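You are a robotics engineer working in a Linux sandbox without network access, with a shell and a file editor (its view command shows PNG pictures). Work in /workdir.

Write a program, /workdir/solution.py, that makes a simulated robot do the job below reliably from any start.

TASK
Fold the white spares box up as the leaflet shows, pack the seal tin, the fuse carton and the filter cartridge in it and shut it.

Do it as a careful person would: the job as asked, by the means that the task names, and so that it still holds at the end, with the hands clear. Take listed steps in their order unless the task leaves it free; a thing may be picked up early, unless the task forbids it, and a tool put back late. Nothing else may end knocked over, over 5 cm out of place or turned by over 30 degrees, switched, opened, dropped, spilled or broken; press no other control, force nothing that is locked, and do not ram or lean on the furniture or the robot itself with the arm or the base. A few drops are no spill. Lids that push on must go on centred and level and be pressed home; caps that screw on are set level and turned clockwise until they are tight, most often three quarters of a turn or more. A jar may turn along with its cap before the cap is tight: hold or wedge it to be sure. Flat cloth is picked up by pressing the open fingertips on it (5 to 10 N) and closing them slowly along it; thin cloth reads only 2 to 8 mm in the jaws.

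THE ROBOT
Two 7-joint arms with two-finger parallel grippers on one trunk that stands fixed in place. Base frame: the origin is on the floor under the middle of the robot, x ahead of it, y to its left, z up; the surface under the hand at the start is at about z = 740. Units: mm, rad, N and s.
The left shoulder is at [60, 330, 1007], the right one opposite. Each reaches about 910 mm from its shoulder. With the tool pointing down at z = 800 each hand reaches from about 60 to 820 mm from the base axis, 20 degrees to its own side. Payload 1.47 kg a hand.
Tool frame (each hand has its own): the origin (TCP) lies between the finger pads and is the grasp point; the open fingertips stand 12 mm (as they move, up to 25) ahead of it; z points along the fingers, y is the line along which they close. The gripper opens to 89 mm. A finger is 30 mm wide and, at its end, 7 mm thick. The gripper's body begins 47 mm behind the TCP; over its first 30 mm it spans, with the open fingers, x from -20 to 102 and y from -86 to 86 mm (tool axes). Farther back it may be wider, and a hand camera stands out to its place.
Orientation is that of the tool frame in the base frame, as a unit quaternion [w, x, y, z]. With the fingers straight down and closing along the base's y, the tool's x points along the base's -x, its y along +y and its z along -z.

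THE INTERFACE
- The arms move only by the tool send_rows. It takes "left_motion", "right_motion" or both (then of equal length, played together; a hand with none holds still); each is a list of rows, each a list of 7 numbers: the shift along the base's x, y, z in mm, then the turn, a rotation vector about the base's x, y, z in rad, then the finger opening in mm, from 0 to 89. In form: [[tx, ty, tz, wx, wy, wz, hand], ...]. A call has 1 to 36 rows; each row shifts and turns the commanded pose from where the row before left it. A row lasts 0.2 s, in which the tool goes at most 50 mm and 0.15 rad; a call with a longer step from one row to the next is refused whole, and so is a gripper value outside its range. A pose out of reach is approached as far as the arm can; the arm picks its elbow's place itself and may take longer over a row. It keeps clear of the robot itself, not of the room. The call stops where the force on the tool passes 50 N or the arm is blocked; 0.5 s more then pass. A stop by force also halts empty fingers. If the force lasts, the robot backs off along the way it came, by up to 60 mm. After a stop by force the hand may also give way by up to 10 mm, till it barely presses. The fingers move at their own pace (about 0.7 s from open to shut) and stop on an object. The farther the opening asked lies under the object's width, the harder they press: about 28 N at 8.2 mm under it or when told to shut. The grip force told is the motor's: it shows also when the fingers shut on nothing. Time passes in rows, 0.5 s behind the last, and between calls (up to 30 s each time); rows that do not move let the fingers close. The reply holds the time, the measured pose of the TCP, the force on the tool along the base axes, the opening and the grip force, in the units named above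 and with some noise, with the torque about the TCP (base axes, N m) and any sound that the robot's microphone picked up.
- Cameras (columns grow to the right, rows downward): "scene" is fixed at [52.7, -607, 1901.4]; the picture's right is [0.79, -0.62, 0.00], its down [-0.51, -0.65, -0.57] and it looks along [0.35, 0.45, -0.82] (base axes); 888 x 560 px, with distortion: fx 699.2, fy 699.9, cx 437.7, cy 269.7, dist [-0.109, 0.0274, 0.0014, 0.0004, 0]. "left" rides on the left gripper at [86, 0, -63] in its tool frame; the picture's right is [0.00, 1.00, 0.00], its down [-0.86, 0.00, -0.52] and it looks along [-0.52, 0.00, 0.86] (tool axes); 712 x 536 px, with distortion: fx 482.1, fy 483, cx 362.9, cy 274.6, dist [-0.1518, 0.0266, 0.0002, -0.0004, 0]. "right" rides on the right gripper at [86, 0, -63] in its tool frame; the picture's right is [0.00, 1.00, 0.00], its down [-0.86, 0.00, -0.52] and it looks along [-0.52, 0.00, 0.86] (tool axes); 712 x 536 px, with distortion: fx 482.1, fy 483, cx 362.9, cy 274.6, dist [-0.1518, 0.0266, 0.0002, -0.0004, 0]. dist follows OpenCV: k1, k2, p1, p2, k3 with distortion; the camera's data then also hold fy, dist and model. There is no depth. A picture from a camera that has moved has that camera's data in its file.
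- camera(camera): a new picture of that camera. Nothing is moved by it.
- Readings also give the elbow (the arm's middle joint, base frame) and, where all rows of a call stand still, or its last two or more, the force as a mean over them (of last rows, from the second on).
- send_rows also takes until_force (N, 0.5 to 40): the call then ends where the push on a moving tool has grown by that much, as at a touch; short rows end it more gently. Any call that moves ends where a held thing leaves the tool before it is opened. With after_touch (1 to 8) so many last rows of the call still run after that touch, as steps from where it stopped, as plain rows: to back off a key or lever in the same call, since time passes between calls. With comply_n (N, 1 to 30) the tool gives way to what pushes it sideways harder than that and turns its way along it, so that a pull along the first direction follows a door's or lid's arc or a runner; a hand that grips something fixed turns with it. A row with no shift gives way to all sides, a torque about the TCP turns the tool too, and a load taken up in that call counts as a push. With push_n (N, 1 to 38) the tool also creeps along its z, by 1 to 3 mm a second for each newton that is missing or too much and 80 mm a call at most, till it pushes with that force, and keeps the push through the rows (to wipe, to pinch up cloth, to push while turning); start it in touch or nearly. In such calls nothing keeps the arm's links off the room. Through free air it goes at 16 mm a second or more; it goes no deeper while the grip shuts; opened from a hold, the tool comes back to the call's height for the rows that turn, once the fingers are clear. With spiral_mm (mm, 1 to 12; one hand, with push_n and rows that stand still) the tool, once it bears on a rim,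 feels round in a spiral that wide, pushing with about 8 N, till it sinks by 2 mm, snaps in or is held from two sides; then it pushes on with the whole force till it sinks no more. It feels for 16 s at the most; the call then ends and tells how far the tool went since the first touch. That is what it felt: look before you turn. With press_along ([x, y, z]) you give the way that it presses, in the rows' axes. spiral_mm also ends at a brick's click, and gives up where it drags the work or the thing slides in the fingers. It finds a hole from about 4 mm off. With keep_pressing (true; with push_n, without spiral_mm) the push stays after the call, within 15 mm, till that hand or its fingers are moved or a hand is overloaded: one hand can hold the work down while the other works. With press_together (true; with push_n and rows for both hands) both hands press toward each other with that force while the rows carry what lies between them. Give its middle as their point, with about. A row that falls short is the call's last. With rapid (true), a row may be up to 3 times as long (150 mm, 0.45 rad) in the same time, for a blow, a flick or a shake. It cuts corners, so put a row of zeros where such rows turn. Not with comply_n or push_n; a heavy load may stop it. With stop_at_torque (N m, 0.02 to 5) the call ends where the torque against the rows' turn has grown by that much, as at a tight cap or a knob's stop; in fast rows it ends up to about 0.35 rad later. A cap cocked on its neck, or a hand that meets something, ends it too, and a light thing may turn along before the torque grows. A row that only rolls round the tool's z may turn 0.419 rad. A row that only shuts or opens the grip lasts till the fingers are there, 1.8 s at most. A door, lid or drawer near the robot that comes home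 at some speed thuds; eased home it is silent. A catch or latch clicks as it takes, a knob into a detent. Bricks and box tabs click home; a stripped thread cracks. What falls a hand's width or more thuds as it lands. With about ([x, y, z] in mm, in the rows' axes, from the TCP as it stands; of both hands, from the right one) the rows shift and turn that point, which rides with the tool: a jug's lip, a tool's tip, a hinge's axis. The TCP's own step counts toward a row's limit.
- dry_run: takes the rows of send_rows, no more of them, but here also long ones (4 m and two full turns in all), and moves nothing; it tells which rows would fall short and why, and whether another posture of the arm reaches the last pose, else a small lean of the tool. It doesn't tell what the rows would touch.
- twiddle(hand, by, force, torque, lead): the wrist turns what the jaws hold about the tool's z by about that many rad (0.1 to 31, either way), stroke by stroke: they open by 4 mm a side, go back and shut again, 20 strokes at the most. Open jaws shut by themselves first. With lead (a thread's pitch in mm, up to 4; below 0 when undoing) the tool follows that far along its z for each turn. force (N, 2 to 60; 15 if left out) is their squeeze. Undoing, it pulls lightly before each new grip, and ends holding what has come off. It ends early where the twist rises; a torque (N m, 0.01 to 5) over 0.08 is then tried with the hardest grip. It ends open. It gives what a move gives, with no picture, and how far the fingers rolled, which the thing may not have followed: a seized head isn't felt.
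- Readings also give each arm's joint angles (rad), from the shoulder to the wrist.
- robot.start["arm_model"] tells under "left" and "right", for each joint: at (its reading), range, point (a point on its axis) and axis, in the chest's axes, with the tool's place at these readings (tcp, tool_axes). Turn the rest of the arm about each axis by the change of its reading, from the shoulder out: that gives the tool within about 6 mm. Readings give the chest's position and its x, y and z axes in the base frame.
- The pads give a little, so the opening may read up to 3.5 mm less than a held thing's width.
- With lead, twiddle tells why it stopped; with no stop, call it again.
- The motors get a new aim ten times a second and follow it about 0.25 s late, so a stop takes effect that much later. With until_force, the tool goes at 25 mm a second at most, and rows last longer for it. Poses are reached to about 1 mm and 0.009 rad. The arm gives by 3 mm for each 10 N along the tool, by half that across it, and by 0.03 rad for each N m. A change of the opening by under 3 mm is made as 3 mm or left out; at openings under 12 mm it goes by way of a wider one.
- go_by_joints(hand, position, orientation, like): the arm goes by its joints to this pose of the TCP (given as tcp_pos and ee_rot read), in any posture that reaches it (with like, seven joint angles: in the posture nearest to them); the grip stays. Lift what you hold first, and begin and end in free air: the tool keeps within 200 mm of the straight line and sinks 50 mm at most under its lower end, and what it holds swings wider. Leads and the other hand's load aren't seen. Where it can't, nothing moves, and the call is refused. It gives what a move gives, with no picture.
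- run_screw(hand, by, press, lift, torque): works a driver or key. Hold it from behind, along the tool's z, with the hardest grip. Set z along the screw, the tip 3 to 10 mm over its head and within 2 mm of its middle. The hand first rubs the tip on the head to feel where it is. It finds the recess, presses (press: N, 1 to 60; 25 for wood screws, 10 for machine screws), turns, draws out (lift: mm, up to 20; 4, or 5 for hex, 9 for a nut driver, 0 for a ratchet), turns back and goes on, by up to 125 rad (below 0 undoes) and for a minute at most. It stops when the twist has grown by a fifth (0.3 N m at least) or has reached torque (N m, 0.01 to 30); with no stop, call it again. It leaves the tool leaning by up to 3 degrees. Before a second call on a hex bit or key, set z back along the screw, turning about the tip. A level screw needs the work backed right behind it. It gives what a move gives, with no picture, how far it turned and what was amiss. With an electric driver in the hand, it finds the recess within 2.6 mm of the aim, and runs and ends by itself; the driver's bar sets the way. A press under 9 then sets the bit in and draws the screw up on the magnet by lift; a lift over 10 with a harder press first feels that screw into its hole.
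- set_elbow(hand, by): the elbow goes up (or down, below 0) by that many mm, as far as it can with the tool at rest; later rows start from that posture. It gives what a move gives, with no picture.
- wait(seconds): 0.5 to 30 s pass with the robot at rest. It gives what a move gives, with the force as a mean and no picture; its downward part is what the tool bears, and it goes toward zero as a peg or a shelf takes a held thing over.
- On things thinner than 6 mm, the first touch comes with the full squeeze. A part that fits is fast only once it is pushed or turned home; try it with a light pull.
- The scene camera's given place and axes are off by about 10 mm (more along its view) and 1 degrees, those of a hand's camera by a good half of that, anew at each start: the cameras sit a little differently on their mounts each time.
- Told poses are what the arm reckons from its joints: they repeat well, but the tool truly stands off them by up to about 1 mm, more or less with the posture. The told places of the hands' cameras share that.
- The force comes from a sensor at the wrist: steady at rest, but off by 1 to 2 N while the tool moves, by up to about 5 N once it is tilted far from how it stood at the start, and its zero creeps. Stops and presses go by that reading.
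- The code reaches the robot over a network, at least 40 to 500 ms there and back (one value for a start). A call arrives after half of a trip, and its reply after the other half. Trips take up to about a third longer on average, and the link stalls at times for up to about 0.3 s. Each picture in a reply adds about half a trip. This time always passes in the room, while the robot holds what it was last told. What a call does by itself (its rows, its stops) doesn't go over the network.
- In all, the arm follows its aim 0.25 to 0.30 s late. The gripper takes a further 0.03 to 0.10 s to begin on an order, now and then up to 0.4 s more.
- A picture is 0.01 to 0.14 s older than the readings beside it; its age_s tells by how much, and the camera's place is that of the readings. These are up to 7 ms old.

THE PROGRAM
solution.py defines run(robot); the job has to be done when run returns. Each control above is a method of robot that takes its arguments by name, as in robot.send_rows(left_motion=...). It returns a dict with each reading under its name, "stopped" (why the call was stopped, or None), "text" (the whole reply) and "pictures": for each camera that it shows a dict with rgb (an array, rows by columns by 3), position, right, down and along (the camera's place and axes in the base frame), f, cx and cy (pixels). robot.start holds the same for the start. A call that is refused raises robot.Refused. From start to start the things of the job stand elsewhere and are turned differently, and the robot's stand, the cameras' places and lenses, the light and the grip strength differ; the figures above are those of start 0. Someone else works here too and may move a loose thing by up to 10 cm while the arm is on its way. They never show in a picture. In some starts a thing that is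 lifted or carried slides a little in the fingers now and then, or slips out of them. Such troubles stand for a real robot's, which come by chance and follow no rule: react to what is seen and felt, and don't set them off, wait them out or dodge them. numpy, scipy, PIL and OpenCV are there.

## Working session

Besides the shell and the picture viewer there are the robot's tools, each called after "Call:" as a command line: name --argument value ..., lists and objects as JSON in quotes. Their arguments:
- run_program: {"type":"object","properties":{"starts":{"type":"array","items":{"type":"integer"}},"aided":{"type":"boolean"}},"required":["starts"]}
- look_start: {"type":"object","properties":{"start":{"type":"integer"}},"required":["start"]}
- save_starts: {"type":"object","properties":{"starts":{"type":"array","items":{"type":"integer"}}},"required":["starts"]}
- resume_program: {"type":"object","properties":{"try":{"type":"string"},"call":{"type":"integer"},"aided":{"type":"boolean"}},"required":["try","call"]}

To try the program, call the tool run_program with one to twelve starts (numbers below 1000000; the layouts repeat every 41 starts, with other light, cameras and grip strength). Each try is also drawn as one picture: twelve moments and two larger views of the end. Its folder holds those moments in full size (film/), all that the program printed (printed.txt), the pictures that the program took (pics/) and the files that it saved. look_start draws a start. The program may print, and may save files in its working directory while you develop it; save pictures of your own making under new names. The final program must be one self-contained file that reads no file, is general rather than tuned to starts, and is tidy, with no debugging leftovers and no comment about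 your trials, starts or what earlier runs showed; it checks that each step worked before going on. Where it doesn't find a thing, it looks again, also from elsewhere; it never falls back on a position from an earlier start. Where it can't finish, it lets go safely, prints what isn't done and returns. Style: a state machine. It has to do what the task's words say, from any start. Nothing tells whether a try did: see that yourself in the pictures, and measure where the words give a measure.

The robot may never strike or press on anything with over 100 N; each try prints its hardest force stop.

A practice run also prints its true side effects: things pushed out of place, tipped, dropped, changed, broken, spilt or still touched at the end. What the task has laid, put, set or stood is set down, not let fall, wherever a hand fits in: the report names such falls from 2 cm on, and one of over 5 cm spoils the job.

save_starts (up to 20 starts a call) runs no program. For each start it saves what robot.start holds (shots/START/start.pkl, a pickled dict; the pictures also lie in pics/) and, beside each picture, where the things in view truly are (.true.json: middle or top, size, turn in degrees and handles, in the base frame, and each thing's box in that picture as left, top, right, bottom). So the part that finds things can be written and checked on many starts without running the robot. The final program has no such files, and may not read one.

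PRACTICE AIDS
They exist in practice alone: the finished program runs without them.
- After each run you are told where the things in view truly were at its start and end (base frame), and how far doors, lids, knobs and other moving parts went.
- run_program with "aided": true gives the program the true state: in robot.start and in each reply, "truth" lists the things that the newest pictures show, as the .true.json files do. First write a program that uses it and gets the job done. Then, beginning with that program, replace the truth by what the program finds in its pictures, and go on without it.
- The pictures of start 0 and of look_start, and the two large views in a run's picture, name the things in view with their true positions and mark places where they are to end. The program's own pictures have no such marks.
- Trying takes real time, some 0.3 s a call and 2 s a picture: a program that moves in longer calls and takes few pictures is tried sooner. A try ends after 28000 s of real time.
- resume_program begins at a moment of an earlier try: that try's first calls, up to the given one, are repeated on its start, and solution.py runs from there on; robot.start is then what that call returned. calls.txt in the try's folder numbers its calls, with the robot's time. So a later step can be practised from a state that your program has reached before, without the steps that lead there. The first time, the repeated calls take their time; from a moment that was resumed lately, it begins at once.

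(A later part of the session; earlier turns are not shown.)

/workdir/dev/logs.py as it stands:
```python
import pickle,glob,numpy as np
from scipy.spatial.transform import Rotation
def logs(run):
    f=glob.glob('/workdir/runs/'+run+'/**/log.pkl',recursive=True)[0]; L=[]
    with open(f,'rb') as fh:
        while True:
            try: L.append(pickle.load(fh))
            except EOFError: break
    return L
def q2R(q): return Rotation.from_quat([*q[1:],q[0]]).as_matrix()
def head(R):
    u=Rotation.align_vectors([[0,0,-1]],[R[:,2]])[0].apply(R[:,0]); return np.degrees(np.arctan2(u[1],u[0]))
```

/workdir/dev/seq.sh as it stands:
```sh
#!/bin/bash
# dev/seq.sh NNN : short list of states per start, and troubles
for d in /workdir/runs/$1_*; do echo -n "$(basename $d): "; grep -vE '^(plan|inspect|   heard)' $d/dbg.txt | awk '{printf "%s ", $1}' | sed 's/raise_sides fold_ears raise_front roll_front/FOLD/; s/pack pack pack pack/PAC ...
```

Call:
run_program --starts '[543,208,339,505,602,617,673,702,745,788]' --aided true

```text
start 543: the program ran to its end; ended at 609 s after 336 calls; force stops 0; side effects: none; picture: runs/094_start543/film.png
truly, at the start (base frame, mm): white spares box middle [529.0, 168.0, 741.0], turned -106.0 degrees; seal tin middle [564.0, -178.0, 750.0], turned 144.0 degrees; white spares box inside top [530.0, 168.0, 743.0], turned -106.0 degrees; fuse carton middle [544.0, -95.0, 750.0], turned -138.0 degrees; filter cartridge middle [660.0, -138.0, 750.0], turned 131.0 degrees; white spares box wall top middle [412.0, 201.0, 741.0], turned to -0.0 degrees (shut 90.0, open 0.0); white spares box inner wall middle [385.0, 209.0, 741.0], turned to -0.0 degrees (shut 90.0, open 0.0); white spares box front wall middle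 [440.0, 193.0, 741.0], turned to -0.0 degrees (shut 90.0, open 0.0); white spares box left front ear middle [469.0, 296.0, 741.0], turned to -0.0 degrees (shut 90.0, open 0.0); white spares box right front ear middle [410.0, 90.0, 741.0], turned to -0.0 degrees (shut 90.0, open 0.0); white spares box left side middle [558.0, 271.0, 741.0], turned to -0.0 degrees (shut 90.0, open 0.0); white spares box right side middle [499.0, 65.0, 741.0], turned to -0.0 degrees (shut 90.0, open 0.0); worn seal middle [472.0, 388.0, 745.0], turned 90.0 degrees; white spares box back wall middle [617.0, 143.0, 741.0], turned to -0.0 degrees (shut 90.0, open 0.0); knurled piston nut middle [542.0, 513.0, 872.0], turned -90.0 degrees; white spares box right back ear middle [588.0, 40.0, 741.0], turned to 0.0 degrees (shut 90.0, open 0.0)
truly, at the end (base frame, mm): white spares box middle [466.0, 21.0, 741.0], turned 0.0 degrees; grease tub middle [282.0, -520.0, 764.0], turned -90.0 degrees; care caddy middle [462.0, -645.0, 750.0], turned -90.0 degrees; oil bottle middle [282.0, -668.0, 785.0], turned -90.0 degrees
truly, parts that move: white spares box wall top turns from 90 (shut) to 0 (open) degrees: -0 at the start, -0 to 96.4 on the way, 86.6 at the end; white spares box inner wall turns from 90 (shut) to 0 (open) degrees: -0 at the start, -0 to 109.8 on the way, 93.9 at the end; white spares box front wall turns from 90 (shut) to 0 (open) degrees: -0 at the start, -0.1 to 90.5 on the way, 89.5 at the end; white spares box left front ear turns from 90 (shut) to 0 (open) degrees: -0 at the start, -26.5 to 153.1 on the way, 89.6 at the end; white spares box right front ear turns from 90 (shut) to 0 (open) degrees: -0 at the start, -21.7 to 156 on the way, 89.6 at the end; white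 spares box left side turns from 90 (shut) to 0 (open) degrees: -0 at the start, -0 to 146.7 on the way, 89.2 at the end; white spares box right side turns from 90 (shut) to 0 (open) degrees: -0 at the start, -0.1 to 144.9 on the way, 89.6 at the end; white spares box back wall turns from 90 (shut) to 0 (open) degrees: -0 at the start, -0.6 to 90.5 on the way, 87.5 at the end
The box is folded, packed and shut.

start 208: the program ran to its end; ended at 857 s after 449 calls; force stops 0; side effects: none; picture: runs/094_start208/film.png
truly, at the start (base frame, mm): white spares box middle [635.0, 233.0, 741.0], turned 113.0 degrees; seal tin middle [485.0, -15.0, 750.0], turned -65.0 degrees; white spares box inside top [633.0, 233.0, 743.0], turned 113.0 degrees; fuse carton middle [530.0, -113.0, 750.0], turned -30.0 degrees; filter cartridge middle [660.0, -119.0, 750.0], turned -80.0 degrees; white spares box lid middle [470.0, 164.0, 741.0], turned to -0.0 degrees (shut 90.0, open 0.0); white spares box right lid wing middle [430.0, 251.0, 741.0], turned to 0.0 degrees (shut 90.0, open 0.0); white spares box lid flap middle [394.0, 132.0, 741.0], turned to 0.0 degrees (shut 90.0, open 0.0); white spares box back wall middle [550.0, 198.0, 741.0], turned to -0.0 degrees (shut 90.0, open 0.0); white spares box right back ear middle [509.0, 297.0, 741.0], turned to 0.0 degrees (shut 90.0, open 0.0); white spares box left lid wing middle [504.0, 74.0, 741.0], turned to 0.0 degrees (shut 90.0, open 0.0); white spares box left back ear middle [592.0, 99.0, 741.0], turned to 0.0 degrees (shut 90.0, open 0.0); white spares box right side middle [593.0, 332.0, 741.0], turned to -0.0 degrees (shut 90.0, open 0.0); white spares box left side middle [676.0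, 135.0, 741.0], turned to -0.0 degrees (shut 90.0, open 0.0); worn seal middle [522.0, 438.0, 745.0], turned 90.0 degrees; worn seal middle [612.0, 438.0, 745.0], turned 90.0 degrees
truly, at the end (base frame, mm): white spares box middle [510.0, 20.0, 741.0], turned 1.0 degrees; grease tub middle [332.0, -470.0, 764.0], turned -90.0 degrees; knurled piston nut middle [592.0, 563.0, 872.0], turned -90.0 degrees; follower plate middle [592.0, 563.0, 858.0], turned 90.0 degrees; new seal middle [592.0, 563.0, 847.0], turned 90.0 degrees; oil bottle middle [332.0, -618.0, 785.0], turned -90.0 degrees; worn seal middle [522.0, 438.0, 745.0], turned 90.0 degrees; care caddy middle [512.0, -595.0, 750.0], turned -90.0 degrees; worn seal middle [606.0, 447.0, 745.0], turned 76.0 degrees
truly, parts that move: white spares box lid turns from 90 (shut) to 0 (open) degrees: -0 at the start, -0.1 to 92.3 on the way, 92.3 at the end; white spares box right lid wing turns from 90 (shut) to 0 (open) degrees: 0 at the start, -0.1 to 172 on the way, 99.6 at the end; white spares box lid flap turns from 90 (shut) to 0 (open) degrees: 0 at the start, 0 to 101.7 on the way, 87.1 at the end; white spares box back wall turns from 90 (shut) to 0 (open) degrees: -0 at the start, -0.3 to 90.5 on the way, 87.5 at the end; white spares box right back ear turns from 90 (shut) to 0 (open) degrees: 0 at the start, -21.4 to 163.8 on the way, 89.4 at the end; white spares box left lid wing turns from 90 (shut) to 0 (open) degrees: 0 at the start, 0 to 172 on the way, 97.4 at the end; white spares box left back ear turns from 90 (shut) to 0 (open) degrees: 0 at the start, -23.2 to 163.1 on the way, 89.5 at the end; white spares box right side turns from 90 (shut) to 0 (open) degrees: -0 at the start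, -0.1 to 144.9 on the way, 89.8 at the end
The box is folded, packed and shut.

start 339: the program ran to its end; ended at 581 s after 272 calls; force stops 0; side effects: none; picture: runs/094_start339/film.png
truly, at the start (base frame, mm): white spares box middle [446.0, 20.0, 741.0], turned -85.0 degrees; seal tin middle [605.0, -186.0, 750.0], turned -36.0 degrees; white spares box inside top [447.0, 20.0, 743.0], turned -85.0 degrees; fuse carton middle [450.0, -268.0, 750.0], turned -65.0 degrees; filter cartridge middle [529.0, -254.0, 750.0], turned 173.0 degrees; white spares box left side middle [437.0, 127.0, 741.0], turned to -0.0 degrees (shut 90.0, open 0.0); white spares box back wall middle [538.0, 28.0, 741.0], turned to -0.0 degrees (shut 90.0, open 0.0); white spares box left back ear middle [528.0, 135.0, 741.0], turned to 0.0 degrees (shut 90.0, open 0.0); white spares box front wall middle [354.0, 12.0, 741.0], turned to -0.0 degrees (shut 90.0, open 0.0); white spares box left front ear middle [344.0, 119.0, 741.0], turned to -0.0 degrees (shut 90.0, open 0.0); white spares box wall top middle [325.0, 10.0, 741.0], turned to -0.0 degrees (shut 90.0, open 0.0); white spares box right side middle [455.0, -87.0, 741.0], turned to -0.0 degrees (shut 90.0, open 0.0); white spares box right back ear middle [546.0, -79.0, 741.0], turned to 0.0 degrees (shut 90.0, open 0.0); white spares box lid middle [624.0, 36.0, 741.0], turned to -0.0 degrees (shut 90.0, open 0.0); white spares box inner wall middle [297.0, 7.0, 741.0], turned to -0.0 degrees (shut 90.0, open 0.0); white spares box left lid wing middle [619.0, 131.0, 741.0], turned to 0.0 degrees (shut 90.0, open 0.0)
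truly, at the end (base frame, mm): white spares box middle [501.0, 34.0, 741.0], turned -86.0 degrees; seal tin middle [605.0, -186.0, 750.0], turned -36.0 degrees; white spares box inside top [503.0, 34.0, 743.0], turned -86.0 degrees; fuse carton middle [450.0, -268.0, 750.0], turned -65.0 degrees; filter cartridge middle [529.0, -254.0, 750.0], turned 173.0 degrees; knurled piston nut middle [592.0, 413.0, 872.0], turned -90.0 degrees; follower plate middle [592.0, 413.0, 858.0], turned 90.0 degrees; new seal middle [592.0, 413.0, 847.0], turned 90.0 degrees; guide ring middle [592.0, 413.0, 834.0], turned 90.0 degrees; new seal middle [592.0, 413.0, 820.0], turned 90.0 degrees; grease tub middle [332.0, -620.0, 764.0], turned -90.0 degrees; worn seal middle [522.0, 288.0, 745.0], turned 90.0 degrees; scrap tray middle [592.0, 553.0, 754.0], turned -90.0 degrees
truly, parts that move: white spares box left side turns from 90 (shut) to 0 (open) degrees: -0 at the start, -0 to 145.6 on the way, 67.8 at the end; white spares box back wall turns from 90 (shut) to 0 (open) degrees: -0 at the start, -0.7 to 7.4 on the way, 0 at the end; white spares box left back ear turns from 90 (shut) to 0 (open) degrees: 0 at the start, -23.5 to 164.5 on the way, 84.8 at the end; white spares box front wall turns from 90 (shut) to 0 (open) degrees: -0 at the start, -0 to 90.8 on the way, 41.2 at the end; white spares box left front ear turns from 90 (shut) to 0 (open) degrees: -0 at the start, -23.5 to 154.4 on the way, 80.2 at the end; white spares box wall top turns from 90 (shut) to 0 (open) degrees: -0 at the start, -0 to 45.2 on the way, 21.8 at the end; white spares box right side turns from 90 (shut) to 0 (open) degrees: -0 at the start, -0 to 145 on the way, 70.2 at the end; white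 spares box right back ear turns from 90 (shut) to 0 (open) degrees: 0 at the start, -21.8 to 164.2 on the way, 84.5 at the end
Not done: folding the box, packing the spares, shutting the lid.

start 505: the program ran to its end; ended at 806 s after 359 calls; force stops 1, the hardest at 50 N; side effects: none; picture: runs/094_start505/film.png
truly, at the start (base frame, mm): white spares box middle [384.0, -74.0, 741.0], turned -61.0 degrees; seal tin middle [591.0, -199.0, 750.0], turned -12.0 degrees; white spares box inside top [385.0, -73.0, 743.0], turned -61.0 degrees; fuse carton middle [484.0, -237.0, 750.0], turned 165.0 degrees; filter cartridge middle [428.0, -306.0, 750.0], turned -173.0 degrees; white spares box lid middle [541.0, 13.0, 741.0], turned to -0.0 degrees (shut 90.0, open 0.0); white spares box right lid wing middle [590.0, -70.0, 741.0], turned to 0.0 degrees (shut 90.0, open 0.0); white spares box back wall middle [465.0, -29.0, 741.0], turned to -0.0 degrees (shut 90.0, open 0.0); white spares box right back ear middle [516.0, -123.0, 741.0], turned to 0.0 degrees (shut 90.0, open 0.0); white spares box lid flap middle [613.0, 53.0, 741.0], turned to 0.0 degrees (shut 90.0, open 0.0); white spares box left lid wing middle [497.0, 98.0, 741.0], turned to 0.0 degrees (shut 90.0, open 0.0); white spares box left back ear middle [412.0, 64.0, 741.0], turned to 0.0 degrees (shut 90.0, open 0.0); white spares box right side middle [436.0, -168.0, 741.0], turned to -0.0 degrees (shut 90.0, open 0.0); white spares box left side middle [332.0, 20.0, 741.0], turned to -0.0 degrees (shut 90.0, open 0.0); white spares box front wall middle [303.0, -119.0, 741.0], turned to -0.0 degrees (shut 90.0, open 0.0); white spares box right front ear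 middle [355.0, -212.0, 741.0], turned to -0.0 degrees (shut 90.0, open 0.0)
truly, at the end (base frame, mm): white spares box middle [468.0, -58.0, 741.0], turned 1.0 degrees; white spares box inside top [468.0, -56.0, 743.0], turned 1.0 degrees; worn seal middle [422.0, 288.0, 745.0], turned 90.0 degrees; grease tub middle [232.0, -620.0, 764.0], turned -90.0 degrees; white spares box wall top middle [469.0, -121.0, 793.0], turned to 86.5 degrees (shut 90.0, open 0.0)
truly, parts that move: white spares box lid turns from 90 (shut) to 0 (open) degrees: -0 at the start, -0.1 to 92.4 on the way, 92.4 at the end; white spares box right lid wing turns from 90 (shut) to 0 (open) degrees: 0 at the start, -0.2 to 172 on the way, 99.5 at the end; white spares box back wall turns from 90 (shut) to 0 (open) degrees: -0 at the start, -0.6 to 90.6 on the way, 87.5 at the end; white spares box right back ear turns from 90 (shut) to 0 (open) degrees: 0 at the start, -24.9 to 163 on the way, 89.5 at the end; white spares box lid flap turns from 90 (shut) to 0 (open) degrees: 0 at the start, 0 to 104.1 on the way, 87.2 at the end; white spares box left lid wing turns from 90 (shut) to 0 (open) degrees: 0 at the start, 0 to 172 on the way, 97 at the end; white spares box left back ear turns from 90 (shut) to 0 (open) degrees: 0 at the start, -24.3 to 162.3 on the way, 89.5 at the end; white spares box right side turns from 90 (shut) to 0 (open) degrees: -0 at the start, -0 to 146.1 on the way, 90.1 at the end
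The box is folded, packed and shut.

start 602: the program ran to its end; ended at 601 s after 337 calls; force stops 0; side effects: none; picture: runs/094_start602/film.png
truly, at the start (base frame, mm): white spares box middle [569.0, 183.0, 741.0], turned -95.0 degrees; seal tin middle [451.0, -93.0, 750.0], turned 156.0 degrees; white spares box inside top [570.0, 183.0, 743.0], turned -95.0 degrees; fuse carton middle [642.0, -60.0, 750.0], turned 148.0 degrees; filter cartridge middle [610.0, -160.0, 750.0], turned -14.0 degrees; white spares box front wall middle [477.0, 191.0, 741.0], turned to -0.0 degrees (shut 90.0, open 0.0); white spares box wall top middle [448.0, 193.0, 741.0], turned to -0.0 degrees (shut 90.0, open 0.0); white spares box inner wall middle [419.0, 196.0, 741.0], turned to -0.0 degrees (shut 90.0, open 0.0); white spares box left front ear middle [485.0, 298.0, 741.0], turned to -0.0 degrees (shut 90.0, open 0.0); white spares box left side middle [578.0, 290.0, 741.0], turned to -0.0 degrees (shut 90.0, open 0.0); white spares box right front ear middle [467.0, 84.0, 741.0], turned to -0.0 degrees (shut 90.0, open 0.0); white spares box right side middle [560.0, 76.0, 741.0], turned to -0.0 degrees (shut 90.0, open 0.0); worn seal middle [522.0, 388.0, 745.0], turned 90.0 degrees; white spares box back wall middle [661.0, 175.0, 741.0], turned to -0.0 degrees (shut 90.0, open 0.0); white spares box left back ear middle [669.0, 282.0, 741.0], turned to 0.0 degrees (shut 90.0, open 0.0); worn seal middle [612.0, 388.0, 745.0], turned 90.0 degrees
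truly, at the end (base frame, mm): white spares box middle [508.0, 18.0, 741.0], turned 0.0 degrees; knurled piston nut middle [592.0, 513.0, 872.0], turned -90.0 degrees; follower plate middle [592.0, 513.0, 858.0], turned 90.0 degrees; new seal middle [592.0, 513.0, 847.0], turned 90.0 degrees; grease tub middle [332.0, -520.0, 764.0], turned -90.0 degrees; guide ring middle [592.0, 513.0, 834.0], turned 90.0 degrees; new seal middle [592.0, 513.0, 820.0], turned 90.0 degrees; worn seal middle [522.0, 388.0, 745.0], turned 90.0 degrees; oil bottle middle [332.0, -668.0, 785.0], turned -90.0 degrees; care caddy middle [512.0, -645.0, 750.0], turned -90.0 degrees; worn seal middle [612.0, 388.0, 745.0], turned 90.0 degrees
truly, parts that move: white spares box front wall turns from 90 (shut) to 0 (open) degrees: -0 at the start, -0.1 to 90.5 on the way, 89.6 at the end; white spares box wall top turns from 90 (shut) to 0 (open) degrees: -0 at the start, -0 to 83.7 on the way, 82.8 at the end; white spares box inner wall turns from 90 (shut) to 0 (open) degrees: -0 at the start, -0 to 119.4 on the way, 97.6 at the end; white spares box left front ear turns from 90 (shut) to 0 (open) degrees: -0 at the start, -24.3 to 154.1 on the way, 89.6 at the end; white spares box left side turns from 90 (shut) to 0 (open) degrees: -0 at the start, -0 to 145.9 on the way, 89.2 at the end; white spares box right front ear turns from 90 (shut) to 0 (open) degrees: -0 at the start, -21.6 to 156.3 on the way, 89.6 at the end; white spares box right side turns from 90 (shut) to 0 (open) degrees: -0 at the start, -0.1 to 144.9 on the way, 89.4 at the end; white spares box back wall turns from 90 (shut) to 0 (open) degrees: -0 at the start, -0.7 to 90.5 on the way, 87.5 at the end
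The box is folded, packed and shut.

start 617: the program ran to its end; ended at 640 s after 335 calls; force stops 0; side effects: none; picture: runs/094_start617/film.png
truly, at the start (base frame, mm): white spares box middle [550.0, 147.0, 741.0], turned -99.0 degrees; seal tin middle [473.0, -130.0, 750.0], turned -126.0 degrees; white spares box inside top [551.0, 147.0, 743.0], turned -99.0 degrees; fuse carton middle [432.0, -51.0, 750.0], turned -22.0 degrees; filter cartridge middle [560.0, -172.0, 750.0], turned -38.0 degrees; white spares box wall top middle [430.0, 165.0, 741.0], turned to -0.0 degrees (shut 90.0, open 0.0); white spares box front wall middle [459.0, 161.0, 741.0], turned to -0.0 degrees (shut 90.0, open 0.0); white spares box inner wall middle [402.0, 170.0, 741.0], turned to -0.0 degrees (shut 90.0, open 0.0); white spares box right front ear middle [442.0, 55.0, 741.0], turned to -0.0 degrees (shut 90.0, open 0.0); white spares box left front ear middle [475.0, 267.0, 741.0], turned to -0.0 degrees (shut 90.0, open 0.0); white spares box right side middle [534.0, 41.0, 741.0], turned to -0.0 degrees (shut 90.0, open 0.0); white spares box left side middle [566.0, 253.0, 741.0], turned to -0.0 degrees (shut 90.0, open 0.0); white spares box back wall middle [641.0, 133.0, 741.0], turned to -0.0 degrees (shut 90.0, open 0.0); white spares box right back ear middle [624.0, 27.0, 741.0], turned to 0.0 degrees (shut 90.0, open 0.0); worn seal middle [422.0, 388.0, 745.0], turned 90.0 degrees; white spares box left back ear middle [657.0, 239.0, 741.0], turned to 0.0 degrees (shut 90.0, open 0.0)
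truly, at the end (base frame, mm): white spares box middle [468.0, 21.0, 741.0], turned 1.0 degrees; knurled piston nut middle [492.0, 513.0, 872.0], turned -90.0 degrees; follower plate middle [492.0, 513.0, 858.0], turned 90.0 degrees; new seal middle [492.0, 513.0, 847.0], turned 90.0 degrees; guide ring middle [492.0, 513.0, 834.0], turned 90.0 degrees; new seal middle [492.0, 513.0, 820.0], turned 90.0 degrees; worn seal middle [422.0, 388.0, 745.0], turned 90.0 degrees; grease tub middle [232.0, -520.0, 764.0], turned -90.0 degrees; worn seal middle [512.0, 388.0, 745.0], turned 90.0 degrees; care caddy middle [412.0, -645.0, 750.0], turned -90.0 degrees; oil bottle middle [232.0, -668.0, 785.0], turned -90.0 degrees; scrap tray middle [492.0, 653.0, 754.0], turned -90.0 degrees
truly, parts that move: white spares box wall top turns from 90 (shut) to 0 (open) degrees: -0 at the start, -0 to 97.7 on the way, 86.3 at the end; white spares box front wall turns from 90 (shut) to 0 (open) degrees: -0 at the start, -0.1 to 90.5 on the way, 89.5 at the end; white spares box inner wall turns from 90 (shut) to 0 (open) degrees: -0 at the start, -0 to 109.6 on the way, 94.1 at the end; white spares box right front ear turns from 90 (shut) to 0 (open) degrees: -0 at the start, -20.8 to 155.5 on the way, 89.6 at the end; white spares box left front ear turns from 90 (shut) to 0 (open) degrees: -0 at the start, -25.5 to 153.4 on the way, 89.6 at the end; white spares box right side turns from 90 (shut) to 0 (open) degrees: -0 at the start, -0.1 to 144.6 on the way, 90 at the end; white spares box left side turns from 90 (shut) to 0 (open) degrees: -0 at the start, -0 to 146.3 on the way, 89.6 at the end; white spares box back wall turns from 90 (shut) to 0 (open) degrees: -0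 at the start, -0.6 to 90.5 on the way, 87.5 at the end
The box is folded, packed and shut.

start 673: the program ran to its end; ended at 704 s after 341 calls; force stops 0; side effects: none; picture: runs/094_start673/film.png
truly, at the start (base frame, mm): white spares box middle [484.0, 144.0, 741.0], turned -72.0 degrees; seal tin middle [492.0, -67.0, 750.0], turned 102.0 degrees; white spares box inside top [485.0, 145.0, 743.0], turned -72.0 degrees; fuse carton middle [338.0, -28.0, 750.0], turned -45.0 degrees; filter cartridge middle [581.0, -60.0, 750.0], turned 153.0 degrees; white spares box right front ear middle [428.0, 14.0, 741.0], turned to -0.0 degrees (shut 90.0, open 0.0); white spares box left side middle [451.0, 246.0, 741.0], turned to -0.0 degrees (shut 90.0, open 0.0); white spares box left front ear middle [363.0, 218.0, 741.0], turned to -0.0 degrees (shut 90.0, open 0.0); white spares box left back ear middle [539.0, 274.0, 741.0], turned to 0.0 degrees (shut 90.0, open 0.0); white spares box front wall middle [396.0, 116.0, 741.0], turned to -0.0 degrees (shut 90.0, open 0.0); white spares box right side middle [516.0, 42.0, 741.0], turned to -0.0 degrees (shut 90.0, open 0.0); white spares box back wall middle [572.0, 172.0, 741.0], turned to -0.0 degrees (shut 90.0, open 0.0); knurled piston nut middle [492.0, 513.0, 872.0], turned -90.0 degrees; white spares box wall top middle [368.0, 108.0, 741.0], turned to -0.0 degrees (shut 90.0, open 0.0); worn seal middle [422.0, 388.0, 745.0], turned 90.0 degrees; follower plate middle [492.0, 513.0, 858.0], turned 90.0 degrees
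truly, at the end (base frame, mm): white spares box middle [467.0, 20.0, 741.0], turned 0.0 degrees; new seal middle [492.0, 513.0, 847.0], turned 90.0 degrees; guide ring middle [492.0, 513.0, 834.0], turned 90.0 degrees; new seal middle [492.0, 513.0, 820.0], turned 90.0 degrees; worn seal middle [422.0, 388.0, 745.0], turned 90.0 degrees; grease tub middle [232.0, -520.0, 764.0], turned -90.0 degrees; worn seal middle [512.0, 388.0, 745.0], turned 90.0 degrees; care caddy middle [412.0, -645.0, 750.0], turned -90.0 degrees; oil bottle middle [232.0, -668.0, 785.0], turned -90.0 degrees; scrap tray middle [492.0, 653.0, 754.0], turned -90.0 degrees
truly, parts that move: white spares box right front ear turns from 90 (shut) to 0 (open) degrees: -0 at the start, -20.8 to 154.6 on the way, 89.6 at the end; white spares box left side turns from 90 (shut) to 0 (open) degrees: -0 at the start, -0 to 147 on the way, 89.3 at the end; white spares box left front ear turns from 90 (shut) to 0 (open) degrees: -0 at the start, -27.3 to 154.7 on the way, 89.6 at the end; white spares box left back ear turns from 90 (shut) to 0 (open) degrees: 0 at the start, -27.3 to 162.7 on the way, 89.4 at the end; white spares box front wall turns from 90 (shut) to 0 (open) degrees: -0 at the start, -0.1 to 90.5 on the way, 89.4 at the end; white spares box right side turns from 90 (shut) to 0 (open) degrees: -0 at the start, -0.1 to 144.6 on the way, 89.7 at the end; white spares box back wall turns from 90 (shut) to 0 (open) degrees: -0 at the start, -0.3 to 90.5 on the way, 87.5 at the end; white spares box wall top turns from 90 (shut) to 0 (open) degrees: -0 at the start, -0 to 98.1 on the way, 88.6 at the end
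The box is folded, packed and shut.

start 702: the program ran to its end; ended at 504 s after 251 calls; force stops 0; side effects: none; picture: runs/094_start702/film.png
truly, at the start (base frame, mm): white spares box middle [455.0, 99.0, 741.0], turned -98.0 degrees; seal tin middle [652.0, -258.0, 750.0], turned 94.0 degrees; white spares box inside top [457.0, 99.0, 743.0], turned -98.0 degrees; fuse carton middle [421.0, -93.0, 750.0], turned 115.0 degrees; filter cartridge middle [389.0, -227.0, 750.0], turned 43.0 degrees; white spares box right back ear middle [532.0, -19.0, 741.0], turned to 0.0 degrees (shut 90.0, open 0.0); white spares box right side middle [441.0, -7.0, 741.0], turned to -0.0 degrees (shut 90.0, open 0.0); white spares box left side middle [470.0, 205.0, 741.0], turned to -0.0 degrees (shut 90.0, open 0.0); white spares box left front ear middle [378.0, 217.0, 741.0], turned to -0.0 degrees (shut 90.0, open 0.0); white spares box front wall middle [364.0, 111.0, 741.0], turned to -0.0 degrees (shut 90.0, open 0.0); white spares box right lid wing middle [623.0, -21.0, 741.0], turned to 0.0 degrees (shut 90.0, open 0.0); white spares box right front ear middle [349.0, 5.0, 741.0], turned to -0.0 degrees (shut 90.0, open 0.0); white spares box wall top middle [335.0, 115.0, 741.0], turned to -0.0 degrees (shut 90.0, open 0.0); white spares box left back ear middle [561.0, 193.0, 741.0], turned to 0.0 degrees (shut 90.0, open 0.0); white spares box inner wall middle [307.0, 119.0, 741.0], turned to -0.0 degrees (shut 90.0, open 0.0); white spares box back wall middle [547.0, 87.0, 741.0], turned to -0.0 degrees (shut 90.0, open 0.0)
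truly, at the end (base frame, mm): white spares box middle [493.0, 43.0, 742.0], turned -96.0 degrees; seal tin middle [652.0, -258.0, 750.0], turned 94.0 degrees; white spares box inside top [495.0, 42.0, 743.0], turned -96.0 degrees; fuse carton middle [381.0, -131.0, 750.0], turned 115.0 degrees; filter cartridge middle [389.0, -227.0, 750.0], turned 43.0 degrees; knurled piston nut middle [542.0, 463.0, 872.0], turned -90.0 degrees; follower plate middle [542.0, 463.0, 858.0], turned 90.0 degrees; new seal middle [542.0, 463.0, 847.0], turned 90.0 degrees; guide ring middle [542.0, 463.0, 834.0], turned 90.0 degrees; new seal middle [542.0, 463.0, 820.0], turned 90.0 degrees; worn seal middle [472.0, 338.0, 745.0], turned 90.0 degrees; grease tub middle [282.0, -570.0, 764.0], turned -90.0 degrees; worn seal middle [562.0, 338.0, 745.0], turned 90.0 degrees; care caddy middle [462.0, -695.0, 750.0], turned -90.0 degrees; scrap tray middle [542.0, 603.0, 754.0], turned -90.0 degrees
truly, parts that move: white spares box right back ear turns from 90 (shut) to 0 (open) degrees: 0 at the start, -25.1 to 162.4 on the way, 86.3 at the end; white spares box right side turns from 90 (shut) to 0 (open) degrees: -0 at the start, -0 to 146.2 on the way, 72.6 at the end; white spares box left side turns from 90 (shut) to 0 (open) degrees: -0 at the start, -0 to 145.4 on the way, 72.8 at the end; white spares box left front ear turns from 90 (shut) to 0 (open) degrees: -0 at the start, -22.8 to 154.9 on the way, 81 at the end; white spares box front wall turns from 90 (shut) to 0 (open) degrees: -0 at the start, -0.1 to 90.6 on the way, 50.1 at the end; white spares box right lid wing turns from 90 (shut) to 0 (open) degrees: 0 at the start, -0.3 to 0.4 on the way, 0.4 at the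 end; white spares box right front ear turns from 90 (shut) to 0 (open) degrees: -0 at the start, -25.1 to 154.8 on the way, 80.8 at the end; white spares box wall top turns from 90 (shut) to 0 (open) degrees: -0 at the start, -0 to 28.6 on the way, 10.8 at the end
Not done: folding the box, packing the spares, shutting the lid.

start 745: the program ran to its end; ended at 620 s after 316 calls; force stops 0; side effects: none; picture: runs/094_start745/film.png
truly, at the start (base frame, mm): white spares box middle [473.0, 129.0, 741.0], turned -83.0 degrees; seal tin middle [398.0, -76.0, 750.0], turned -81.0 degrees; white spares box inside top [475.0, 129.0, 743.0], turned -83.0 degrees; fuse carton middle [490.0, -64.0, 750.0], turned 64.0 degrees; filter cartridge middle [483.0, -192.0, 750.0], turned 33.0 degrees; white spares box left side middle [460.0, 236.0, 741.0], turned to -0.0 degrees (shut 90.0, open 0.0); white spares box left front ear middle [368.0, 224.0, 741.0], turned to -0.0 degrees (shut 90.0, open 0.0); white spares box front wall middle [381.0, 118.0, 741.0], turned to -0.0 degrees (shut 90.0, open 0.0); white spares box wall top middle [353.0, 114.0, 741.0], turned to -0.0 degrees (shut 90.0, open 0.0); white spares box inner wall middle [324.0, 111.0, 741.0], turned to -0.0 degrees (shut 90.0, open 0.0); white spares box left back ear middle [551.0, 247.0, 741.0], turned to 0.0 degrees (shut 90.0, open 0.0); white spares box back wall middle [564.0, 140.0, 741.0], turned to -0.0 degrees (shut 90.0, open 0.0); white spares box right side middle [486.0, 23.0, 741.0], turned to -0.0 degrees (shut 90.0, open 0.0); white spares box right front ear middle [394.0, 12.0, 741.0], turned to -0.0 degrees (shut 90.0, open 0.0); worn seal middle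 [472.0, 388.0, 745.0], turned 90.0 degrees; white spares box right back ear middle [577.0, 34.0, 741.0], turned to 0.0 degrees (shut 90.0, open 0.0)
truly, at the end (base frame, mm): white spares box middle [468.0, 23.0, 741.0], turned 0.0 degrees; knurled piston nut middle [542.0, 513.0, 872.0], turned -90.0 degrees; follower plate middle [542.0, 513.0, 858.0], turned 90.0 degrees; new seal middle [542.0, 513.0, 847.0], turned 90.0 degrees; guide ring middle [542.0, 513.0, 834.0], turned 90.0 degrees; new seal middle [542.0, 513.0, 820.0], turned 90.0 degrees; grease tub middle [282.0, -520.0, 764.0], turned -90.0 degrees; worn seal middle [472.0, 388.0, 745.0], turned 90.0 degrees; worn seal middle [562.0, 388.0, 745.0], turned 90.0 degrees; care caddy middle [462.0, -645.0, 750.0], turned -90.0 degrees; oil bottle middle [282.0, -668.0, 785.0], turned -90.0 degrees
truly, parts that move: white spares box left side turns from 90 (shut) to 0 (open) degrees: -0 at the start, -0 to 147.1 on the way, 89.2 at the end; white spares box left front ear turns from 90 (shut) to 0 (open) degrees: -0 at the start, -27.7 to 154.8 on the way, 89.6 at the end; white spares box front wall turns from 90 (shut) to 0 (open) degrees: -0 at the start, -0.1 to 90.5 on the way, 89.5 at the end; white spares box wall top turns from 90 (shut) to 0 (open) degrees: -0 at the start, -0 to 84.4 on the way, 84 at the end; white spares box inner wall turns from 90 (shut) to 0 (open) degrees: -0 at the start, -0 to 110.1 on the way, 96.4 at the end; white spares box left back ear turns from 90 (shut) to 0 (open) degrees: 0 at the start, -27.6 to 163.3 on the way, 89.5 at the end; white spares box back wall turns from 90 (shut) to 0 (open) degrees: -0 at the start, -0.5 to 90.5 on the way, 87.5 at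 the end; white spares box right side turns from 90 (shut) to 0 (open) degrees: -0 at the start, -0.1 to 144.7 on the way, 90 at the end
The box is folded, packed and shut.

start 788: the program ran to its end; ended at 675 s after 370 calls; force stops 0; side effects: none; picture: runs/094_start788/film.png
truly, at the start (base frame, mm): white spares box middle [577.0, -41.0, 741.0], turned -44.0 degrees; seal tin middle [455.0, -256.0, 750.0], turned -28.0 degrees; white spares box inside top [578.0, -40.0, 743.0], turned -44.0 degrees; fuse carton middle [724.0, -211.0, 750.0], turned -118.0 degrees; filter cartridge middle [690.0, -294.0, 750.0], turned 34.0 degrees; white spares box left side middle [500.0, 34.0, 741.0], turned to -0.0 degrees (shut 90.0, open 0.0); white spares box left back ear middle [565.0, 99.0, 741.0], turned to 0.0 degrees (shut 90.0, open 0.0); white spares box left front ear middle [436.0, -32.0, 741.0], turned to -0.0 degrees (shut 90.0, open 0.0); white spares box inner wall middle [472.0, -148.0, 741.0], turned to -0.0 degrees (shut 90.0, open 0.0); white spares box wall top middle [492.0, -128.0, 741.0], turned to -0.0 degrees (shut 90.0, open 0.0); white spares box right front ear middle [589.0, -182.0, 741.0], turned to -0.0 degrees (shut 90.0, open 0.0); white spares box left lid wing middle [636.0, 156.0, 741.0], turned to 0.0 degrees (shut 90.0, open 0.0); white spares box back wall middle [642.0, 25.0, 741.0], turned to -0.0 degrees (shut 90.0, open 0.0); white spares box front wall middle [512.0, -107.0, 741.0], turned to -0.0 degrees (shut 90.0, open 0.0); worn seal middle [522.0, 288.0, 745.0], turned 90.0 degrees; white spares box lid middle [702.0, 87.0, 741.0], turned to -0.0 degrees (shut 90.0, open 0.0)
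truly, at the end (base frame, mm): white spares box middle [506.0, -61.0, 741.0], turned -1.0 degrees; white spares box inside top [506.0, -60.0, 743.0], turned -1.0 degrees; grease tub middle [332.0, -620.0, 764.0], turned -90.0 degrees
truly, parts that move: white spares box left side turns from 90 (shut) to 0 (open) degrees: -0 at the start, -0 to 145.8 on the way, 89.2 at the end; white spares box left back ear turns from 90 (shut) to 0 (open) degrees: 0 at the start, -24.1 to 161.7 on the way, 89.5 at the end; white spares box left front ear turns from 90 (shut) to 0 (open) degrees: -0 at the start, -24.2 to 153.3 on the way, 89.6 at the end; white spares box inner wall turns from 90 (shut) to 0 (open) degrees: -0 at the start, -0.1 to 122.4 on the way, 93.1 at the end; white spares box wall top turns from 90 (shut) to 0 (open) degrees: -0 at the start, -0 to 89.4 on the way, 86.4 at the end; white spares box right front ear turns from 90 (shut) to 0 (open) degrees: -0 at the start, -21.8 to 155.7 on the way, 89.6 at the end; white spares box left lid wing turns from 90 (shut) to 0 (open) degrees: 0 at the start, 0 to 172 on the way, 96.9 at the end; white spares box back wall turns from 90 (shut) to 0 (open) degrees: -0 at the start, -0.4 to 90.5 on the way, 87.5 at the end
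The box is folded, packed and shut.
```

```bash
cd /workdir; dev/seq.sh 094; cat runs/094_start339/dbg.txt | cut -c1-200; cat runs/094_start702/dbg.txt | cut -c1-200
```

```text
094_start208: survey make_room make_room drag drag Trouble drag drag drag drag FOLD PACK SHUT The 
Trouble in inspect_tray: the box is not where it was left
094_start339: survey drag drag FOLD Trouble roll_front Trouble roll_front Trouble roll_front Trouble drag Giving Not 
Trouble in roll_front: the inner wall did not come down
Trouble in roll_front: the inner wall did not come down
Trouble in roll_front: the inner wall did not come down
Trouble in roll_front: the inner wall did not come down
094_start505: survey STOP drag Trouble drag FOLD pack pack Trouble pack pack pack SHUT The 
   STOP #26 stopped in row 28 (right hand): the force on the tool passed its limit at 50 N (the readin ['drag', 'slide']
Trouble in drag: the arm was stopped stopped in row 28 (right hand): the force on the tool passed its limit at 50 N (the readings are from after the s
Trouble in pack: the fuse carton slipped out of the fingers
094_start543: survey drag drag FOLD PACK SHUT The 
094_start602: survey drag drag FOLD PACK SHUT The 
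094_start617: survey drag drag FOLD PACK SHUT The 
094_start673: survey drag drag raise_sides fold_ears Trouble raise_front roll_front PACK SHUT The 
Trouble in inspect_tray: it found no way there; nothing moved
094_start702: survey drag FOLD Trouble make_room roll_front Trouble roll_front Trouble roll_front Trouble Giving Not 
Trouble in roll_front: the inner wall did not come down
Trouble in roll_front: the inner wall did not come down
Trouble in roll_front: the inner wall did not come down
Trouble in roll_front: the inner wall did not come down
094_start745: survey drag FOLD PACK SHUT The 
094_start788: survey drag drag drag FOLD pack Trouble PACK SHUT The 
Trouble in pack: the seal tin slipped out of the fingers
survey #15 t36 err 0,1,-0.3 @446,20,5
plan #15 t36  
drag #29 t63  @487,36,1
inspect_tray #34 t70 err 0,0,-0.3 
plan #34 t70  
drag #46 t90  @492,38,1
inspect_tray #51 t96 err 0,1,-0.6 
plan #51 t96  
raise_sides #83 t164  LBE=-9 LFE=-9 LS=78 RBE=-8 RFE=-8 RS=77 @493,39,1
inspect_tray #90 t174 err -0,1,-0.6 
plan #90 t174  
fold_ears #123 t252  LBE=85 LFE=81 RBE=85 RFE=82 RS=78 @494,39,1
inspect_tray #130 t262 err -0,1,-0.7 @494,40,1
plan #130 t262  
raise_front #154 t313  FW=41 IW=32 LS=76 RS=76 WT=9 @497,39,1
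inspect_tray #160 t322 err 1,0,-0.7 FW=40 @494,40,1
plan #160 t322  
roll_front #171 t355  FW=90 IW=116 LBE=92 LFE=90 LS=86 RBE=92 RFE=90 RS=86 WT=45 @495,41,0
Trouble in roll_front: the inner wall did not come down
inspect_tray #183 t378 err 0,0,0.0 FW=51 IW=67 LBE=85 LFE=81 LS=70 RBE=84 RFE=82 RS=70 WT=25 @488,42,-2
plan #183 t378  
roll_front #194 t416  FW=67 IW=102 LBE=104 LFE=89 LS=92 RBE=104 RFE=89 RS=92 WT=18 @496,32,-2
Trouble in roll_front: the inner wall did not come down
inspect_tray #206 t438 err 0,1,-0.3 FW=50 IW=67 LBE=85 LFE=81 LS=78 RBE=85 RFE=82 RS=72 WT=22 @494,37,-2
plan #206 t438  
roll_front #217 t471  FW=43 IW=87 LBE=137 LFE=79 LS=83 RBE=118 RFE=79 RS=83 WT=28 @517,26,-3
Trouble in roll_front: the inner wall did not come down
inspect_tray #229 t493 err 0,1,-0.4 FW=44 IW=67 LBE=85 LFE=80 LS=73 RBE=85 RS=73 WT=25 @497,28,-1
plan #229 t493  
roll_front #241 t526  FW=32 IW=56 LBE=142 LS=68 RFE=65 RS=71 WT=34 @540,19,-2 TILT1
Trouble in roll_front: the inner wall did not come down
inspect_tray #253 t549 err 0,1,-0.3 FW=40 LBE=85 RFE=70 RS=70 WT=22 @531,29,6
plan #253 t549  
drag #262 t567  FW=41 RBE=84 @501,34,4
inspect_tray #267 t572 err 0,1,0.1 
plan #267 t572  
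Giving up at roll_front.
Not done: folding the box, packing the spares, shutting the lid.
survey #13 t29 err 1,0,0.5 @455,99,-8
plan #13 t29  
drag #26 t50  @491,100,-1
inspect_tray #31 t56 err 1,1,0.1 
plan #31 t56  
raise_sides #64 t119  LBE=-8 LFE=-8 LS=77 RBE=-10 RFE=-10 RS=77 @492,101,-1
inspect_tray #71 t129 err 1,1,0.2 LS=76 @491,100,-1
plan #71 t129  
fold_ears #103 t201  LBE=85 LFE=81 LS=77 RBE=86 RFE=81 RS=78 @491,99,-1
inspect_tray #110 t210 err 2,1,0.3 @489,100,-1
plan #110 t210  
raise_front #132 t254  FW=41 IW=42 LS=76 RS=76 WT=9 @491,100,-1
inspect_tray #138 t262 err 2,1,0.2 @488,101,-1
plan #138 t262  
roll_front #150 t299  FW=91 IW=134 LBE=84 LFE=90 LS=92 RBE=84 RFE=90 RS=91 WT=29 @484,99,-2
Trouble in roll_front: the inner wall did not come down
   heard #155 thud ['back_off', 'travel']
inspect_tray #162 t322 err 3,2,0.3 BW=5 FW=49 IW=76 LFE=81 LS=77 lid=4 RBE=81 RFE=81 RS=78 WT=11 @477,61,-9
plan #162 t322  
make_room #172 t341  
inspect_tray #177 t346 err 3,2,0.4 
plan #177 t346  
roll_front #188 t372  BW=-1 FW=52 IW=100 LBE=133 LFE=84 LLW=1 LS=81 RBE=120 RFE=85 RS=87 @499,50,-9 TILT4
Trouble in roll_front: the inner wall did not come down
inspect_tray #200 t392 err 3,1,0.6 FW=48 IW=76 LBE=85 LFE=80 LS=73 RBE=86 RFE=79 RS=74 @484,54,-8
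plan #200 t392  
roll_front #211 t427  FW=67 IW=107 LBE=126 LFE=90 LS=91 RBE=115 RFE=93 RS=91 WT=13 @497,47,-8 TILT1
Trouble in roll_front: the inner wall did not come down
inspect_tray #223 t449 err 2,1,0.0 FW=50 IW=76 LBE=85 LFE=81 LS=75 RBE=86 RFE=81 RS=76 WT=11 @482,48,-6
plan #223 t449  
roll_front #234 t475  FW=60 IW=110 LBE=115 LFE=89 LS=92 RBE=114 RFE=98 RS=90 WT=10 @500,42,-7
Trouble in roll_front: the inner wall did not come down
inspect_tray #246 t496 err 3,1,0.3 FW=50 IW=76 LBE=85 LFE=81 LS=73 RBE=86 RFE=81 RS=73 WT=11 @493,43,-6
plan #246 t496  
Giving up at roll_front.
Not done: folding the box, packing the spares, shutting the lid.
```

```bash
cd /workdir && python dev/log.py 094_start339 131 172 | cut -c1-200; echo; python dev/log.py 094_start702 111 156 | cut -c1-200; cat dev/front.py | head -30
```

```text
131 t268 reach_round.travel |l 32,-0,126 f=0,0,1 w0.0 |r -158,0,63 f=-0,0,0 w44.5   | 
132 t270 reach_round.settle |l 32,-0,125 f=-0,0,0 w0.0   | 
133 t271 raise_front.reach_round |l 32,0,26 f=-0,0,1 w0.0   | 
136 t274 hold.shift |l 32,1,12 f=-0,-0,1 w0.0   | 
137 t275 hold.press |l 34,-1,3 f=-6,4,24 w0.0   | @495,39,1
138 t277 hold.press |l 34,-1,3 f=-0,0,25 w0.0   | 
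139 t279 fold_flap.lift_flap |r -158,-0,6 f=-0,-0,0 w44.5   | 
140 t281 lift_flap.lower |r -159,0,1 f=0,0,1 w44.5 STOP  | 
141 t284 fold_flap.lift_flap |r -149,0,0 f=-9,-1,5 w46.4   | 
142 t285 lift_flap.roll_up |r -149,-0,10 f=-1,0,0 w44.8 STOP  | FW=3 IW=2 WT=2 @496,39,1
143 t288 lift_flap.roll_up |r -129,0,43 f=-4,1,2 w45.2   | FW=8 IW=24 WT=17 @497,39,1
144 t290 fold_flap.fold_over |r -154,-0,8 f=-0,-0,0 w44.5   | IW=9 WT=4
145 t294 fold_flap.fold_over |r -92,1,45 f=-3,-0,1 w29.6   | FW=43 IW=14 WT=11
146 t296 raise_front.raise_front_wall |r -98,1,11 f=-5,-0,5 w66.5   | FW=8 IW=42 WT=22
147 t298 raise_front.raise_front_wall |r -98,1,4 f=-5,-0,4 w66.5   | IW=50
148 t300 raise_front_wall.shift |r -90,1,4 f=-5,0,4 w66.1   | FW=2 IW=62 WT=20
149 t301 bear_on.shift |r -89,1,3 f=-7,0,4 w66.5   | IW=63
150 t302 bear_on.shift |r -89,1,3 f=-8,0,4 w66.9   | 
151 t305 raise_front_wall.roll_up |r -70,1,47 f=-3,1,0 w65.7   | FW=47 IW=33 WT=11
152 t307 raise_front_wall.fold_over |r -99,0,11 f=-3,-1,3 w65.7   | FW=8 IW=46 WT=12
153 t311 raise_front_wall.fold_over |r -37,-1,56 f=-2,0,0 w65.7   | FW=86 IW=33 LFE=88 LS=76 RFE=88 RS=76 WT=9
154 t313 raise_front.raise_front_wall |r -95,-1,112 f=-0,-0,0 w65.4   | FW=41 IW=32 LFE=81 RFE=82
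155 t315 travel.release |l 33,0,12 f=-0,-0,0 w0.0   | FW=40 @494,40,1
156 t320 look.travel |l -79,95,340 f=-1,-1,0 w88.9 |r -79,-94,340 f=-0,-1,1 w87.8   | 
157 t321 look.settle |l -80,94,341 f=-1,-1,0 w88.9   | 
158 t322 look.settle |r -80,-95,340 f=-0,-1,1 w87.8   | 
161 t328 reach_round.travel |l 68,1,179 f=-0,-0,1 w88.9 |r -181,-24,105 f=-0,-0,0 w60.0   | 
162 t330 reach_round.settle |l 68,0,180 f=-1,0,1 w88.9   | 
163 t331 roll_front.reach_round |l 68,-1,81 f=-0,-0,1 w88.9   | 
165 t333 roll_front.hold_sides |l 68,-0,61 f=-0,0,1 w88.9   | 
166 t340 roll_front.hold_sides |l 68,-0,50 f=-0,-0,2 w67.3   | FW=39 LBE=86 LS=86 RS=86
167 t342 hold_sides.press |l 69,-1,44 f=0,0,8 w68.8   | FW=38 LBE=84 LFE=88 LS=92 RBE=83 RFE=88 RS=92
168 t344 roll_front.roll_inner_wall |r -159,-25,52 f=-0,-0,0 w60.0   | LBE=86 RBE=84
169 t348 roll_front.roll_inner_wall |r -50,-25,54 f=-2,-0,2 w63.1   | FW=91 IW=57 LBE=92 LFE=92 LS=81 RBE=92 RFE=92 RS=82 WT=19 @496,40,1
170 t351 roll_front.roll_inner_wall |r -48,-25,32 f=-1,-5,22 w36.9   | FW=89 IW=108 LBE=93 LFE=90 LS=83 RBE=94 RFE=90 RS=83 WT=20 @497,40,1
171 t355 roll_front.roll_inner_wall |r -58,-24,16 f=3,1,8 w22.8   | FW=90 IW=116 LBE=92 LS=86 RBE=92 RS=86 WT=45 @495,41,0
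172 t358 let_go.shift |r -59,-25,17 f=2,0,1 w42.9   | FW=89 IW=112 LBE=94 LS=87 RBE=94 RS=87 WT=42 @497,41,0

111 t216 reach_round.travel |l 31,1,124 f=0,-0,0 w0.0 |r -159,-0,62 f=-0,-0,-0 w45.4   | 
112 t217 reach_round.settle |l 31,-0,125 f=0,0,0 w0.0   | 
113 t219 raise_front.reach_round |l 34,-0,25 f=1,0,1 w0.0   | 
116 t220 hold.shift |l 33,0,12 f=1,-0,1 w0.0   | 
117 t222 hold.press |l 34,-0,3 f=-8,4,27 w0.0   | @490,99,-1
118 t223 hold.press |l 34,-0,3 f=2,-1,24 w0.0   | 
119 t225 fold_flap.lift_flap |r -158,-0,6 f=0,0,0 w45.4   | 
120 t227 lift_flap.lower |r -158,0,3 f=0,1,1 w45.4 STOP  | 
121 t229 fold_flap.lift_flap |r -150,0,3 f=-9,-3,6 w47.2   | 
122 t232 lift_flap.roll_up |r -136,1,45 f=-12,-4,6 w47.2   | IW=28 WT=18
123 t233 fold_flap.fold_over |r -154,0,7 f=0,0,0 w45.4   | IW=8 WT=3
124 t238 fold_flap.fold_over |r -95,1,45 f=-4,0,1 w29.5   | FW=12 IW=84 WT=24 @491,100,-1
125 t239 raise_front.raise_front_wall |r -97,0,9 f=-1,0,0 w64.8   | FW=1 IW=65 WT=13
126 t241 raise_front.raise_front_wall |r -98,0,4 f=-2,1,1 w64.8   | IW=64
127 t242 raise_front_wall.shift |r -92,1,4 f=-6,-1,2 w65.9   | IW=69 WT=15
128 t243 bear_on.shift |r -92,1,4 f=-8,-2,2 w66.2   | WT=16
129 t246 raise_front_wall.roll_up |r -71,1,51 f=-2,2,-1 w65.2   | FW=50 IW=42 WT=11
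130 t248 raise_front_wall.fold_over |r -99,1,10 f=0,0,0 w64.8   | FW=20 IW=43 WT=9
131 t252 raise_front_wall.fold_over |r -39,2,57 f=-2,-0,1 w65.2   | FW=88 IW=42 LFE=89 LS=76 RFE=89 RS=76
132 t254 raise_front.raise_front_wall |r -96,0,112 f=-0,-0,-0 w64.8   | FW=41 LFE=81 RFE=81
133 t255 travel.release |l 33,0,12 f=0,-0,0 w0.0   | @488,101,-1
134 t260 look.travel |l -82,94,340 f=1,1,-0 w88.9 |r -78,-94,341 f=-0,-1,-0 w87.1   | 
135 t261 look.settle |l -82,94,341 f=0,0,-0 w88.9   | 
136 t262 look.settle |r -78,-95,339 f=-1,-0,-0 w87.1   | 
139 t268 reach_round.travel |l 68,-0,179 f=0,0,0 w88.9 |r -181,-24,104 f=-0,0,-0 w60.5   | 
140 t269 reach_round.settle |l 67,-0,180 f=0,0,1 w88.9   | 
141 t270 roll_front.reach_round |l 68,-0,81 f=1,-0,1 w88.9   | 
143 t272 roll_front.hold_sides |l 68,0,60 f=0,0,1 w88.9   | 
144 t283 roll_front.hold_sides |l 68,0,50 f=0,0,1 w68.0   | FW=40 LS=86 RBE=87 RS=83
145 t284 hold_sides.press |l 70,-0,43 f=0,1,7 w69.5   | FW=39 LBE=82 LFE=88 LS=92 RBE=84 RS=89
146 t287 roll_front.roll_inner_wall |r -159,-25,52 f=-0,-0,-0 w60.5   | LBE=85 RBE=85 RFE=88 RS=92
147 t291 roll_front.roll_inner_wall |r -50,-26,54 f=-1,-0,1 w63.4   | FW=90 IW=65 LBE=86 LFE=90 RBE=87 RFE=90 WT=15
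148 t295 roll_front.roll_inner_wall |r -52,-26,20 f=-0,1,1 w29.5 STOP  | FW=89 IW=128 LBE=90 RBE=90 WT=20 @492,101,-1
149 t296 roll_front.roll_inner_wall |r -52,-26,20 f=1,-1,3 w29.5   | 
150 t299 roll_front.roll_inner_wall |r -64,-24,10 f=-2,-1,0 w22.0   | FW=91 IW=134 LBE=84 RBE=84 RS=91 WT=29 @484,99,-2
151 t300 let_go.shift |r -62,-26,13 f=1,1,1 w42.8   | FW=86 IW=122 LBE=81 RBE=81 WT=17 @481,99,-3
152 t302 let_go.shift |r -64,-26,77 f=-1,-2,-4 w49.3   | BW=9 FW=78 IW=112 LBE=79 LFE=89 LS=91 lid=8 RBE=75 RFE=89 RS=90 WT=12 @467,96,-4 TILT19
153 t304 let_go.release |l 68,0,41 f=1,-0,1 w70.9   | BW=8 FW=79 IW=114 LBE=85 lid=6 RBE=80 WT=11 @472,91,-6 TILT17
154 t305 let_go.shift |l 68,0,74 f=0,1,-0 w69.5   | BW=5 IW=116 lid=4 RBE=81 WT=9 @473,91,-6 TILT15
155 t309 back_off.travel |l -118,317,359 f=1,0,0 w88.6 |r -105,-524,359 f=-0,-1,-0 w88.9  thud | LFE=81 @477,61,-9
156 t310 back_off.settle |l -118,317,359 f=1,0,0 w88.6   | 
# dev/front.py RUN... : angles along crease_front
import sys; sys.path.insert(0,'/workdir/dev')
from logs import *
import glob
for pat in sys.argv[1:]:
  for d in sorted(glob.glob('/workdir/runs/%s*'%pat)):
    run=d.split('/')[-1]; line=''; T={}
    try: edge=pickle.load(open(d+'/room.pkl','rb'))[1]
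    except Exception: edge=0
    for n,name,kw,r in logs(run):
        st=r['stack']
        for t in r.get('truth',[]): T[t['name']]=t
        if 'raise_front' not in st:
            if line: print(line); line=''
            continue
        if not line: line='%-12s d%3.0f:'%(run,r['box'][0]-edge)
        if st[-1] in('roll_up','fold_over','raise_front_wall') and 'white spares box front wall' in T:
            line+=' %s%s'%(st[-1][0],'/'.join('%.0f'%T['white spares box '+p]['now'] for p in('front wall','wall top','inner wall')))
```

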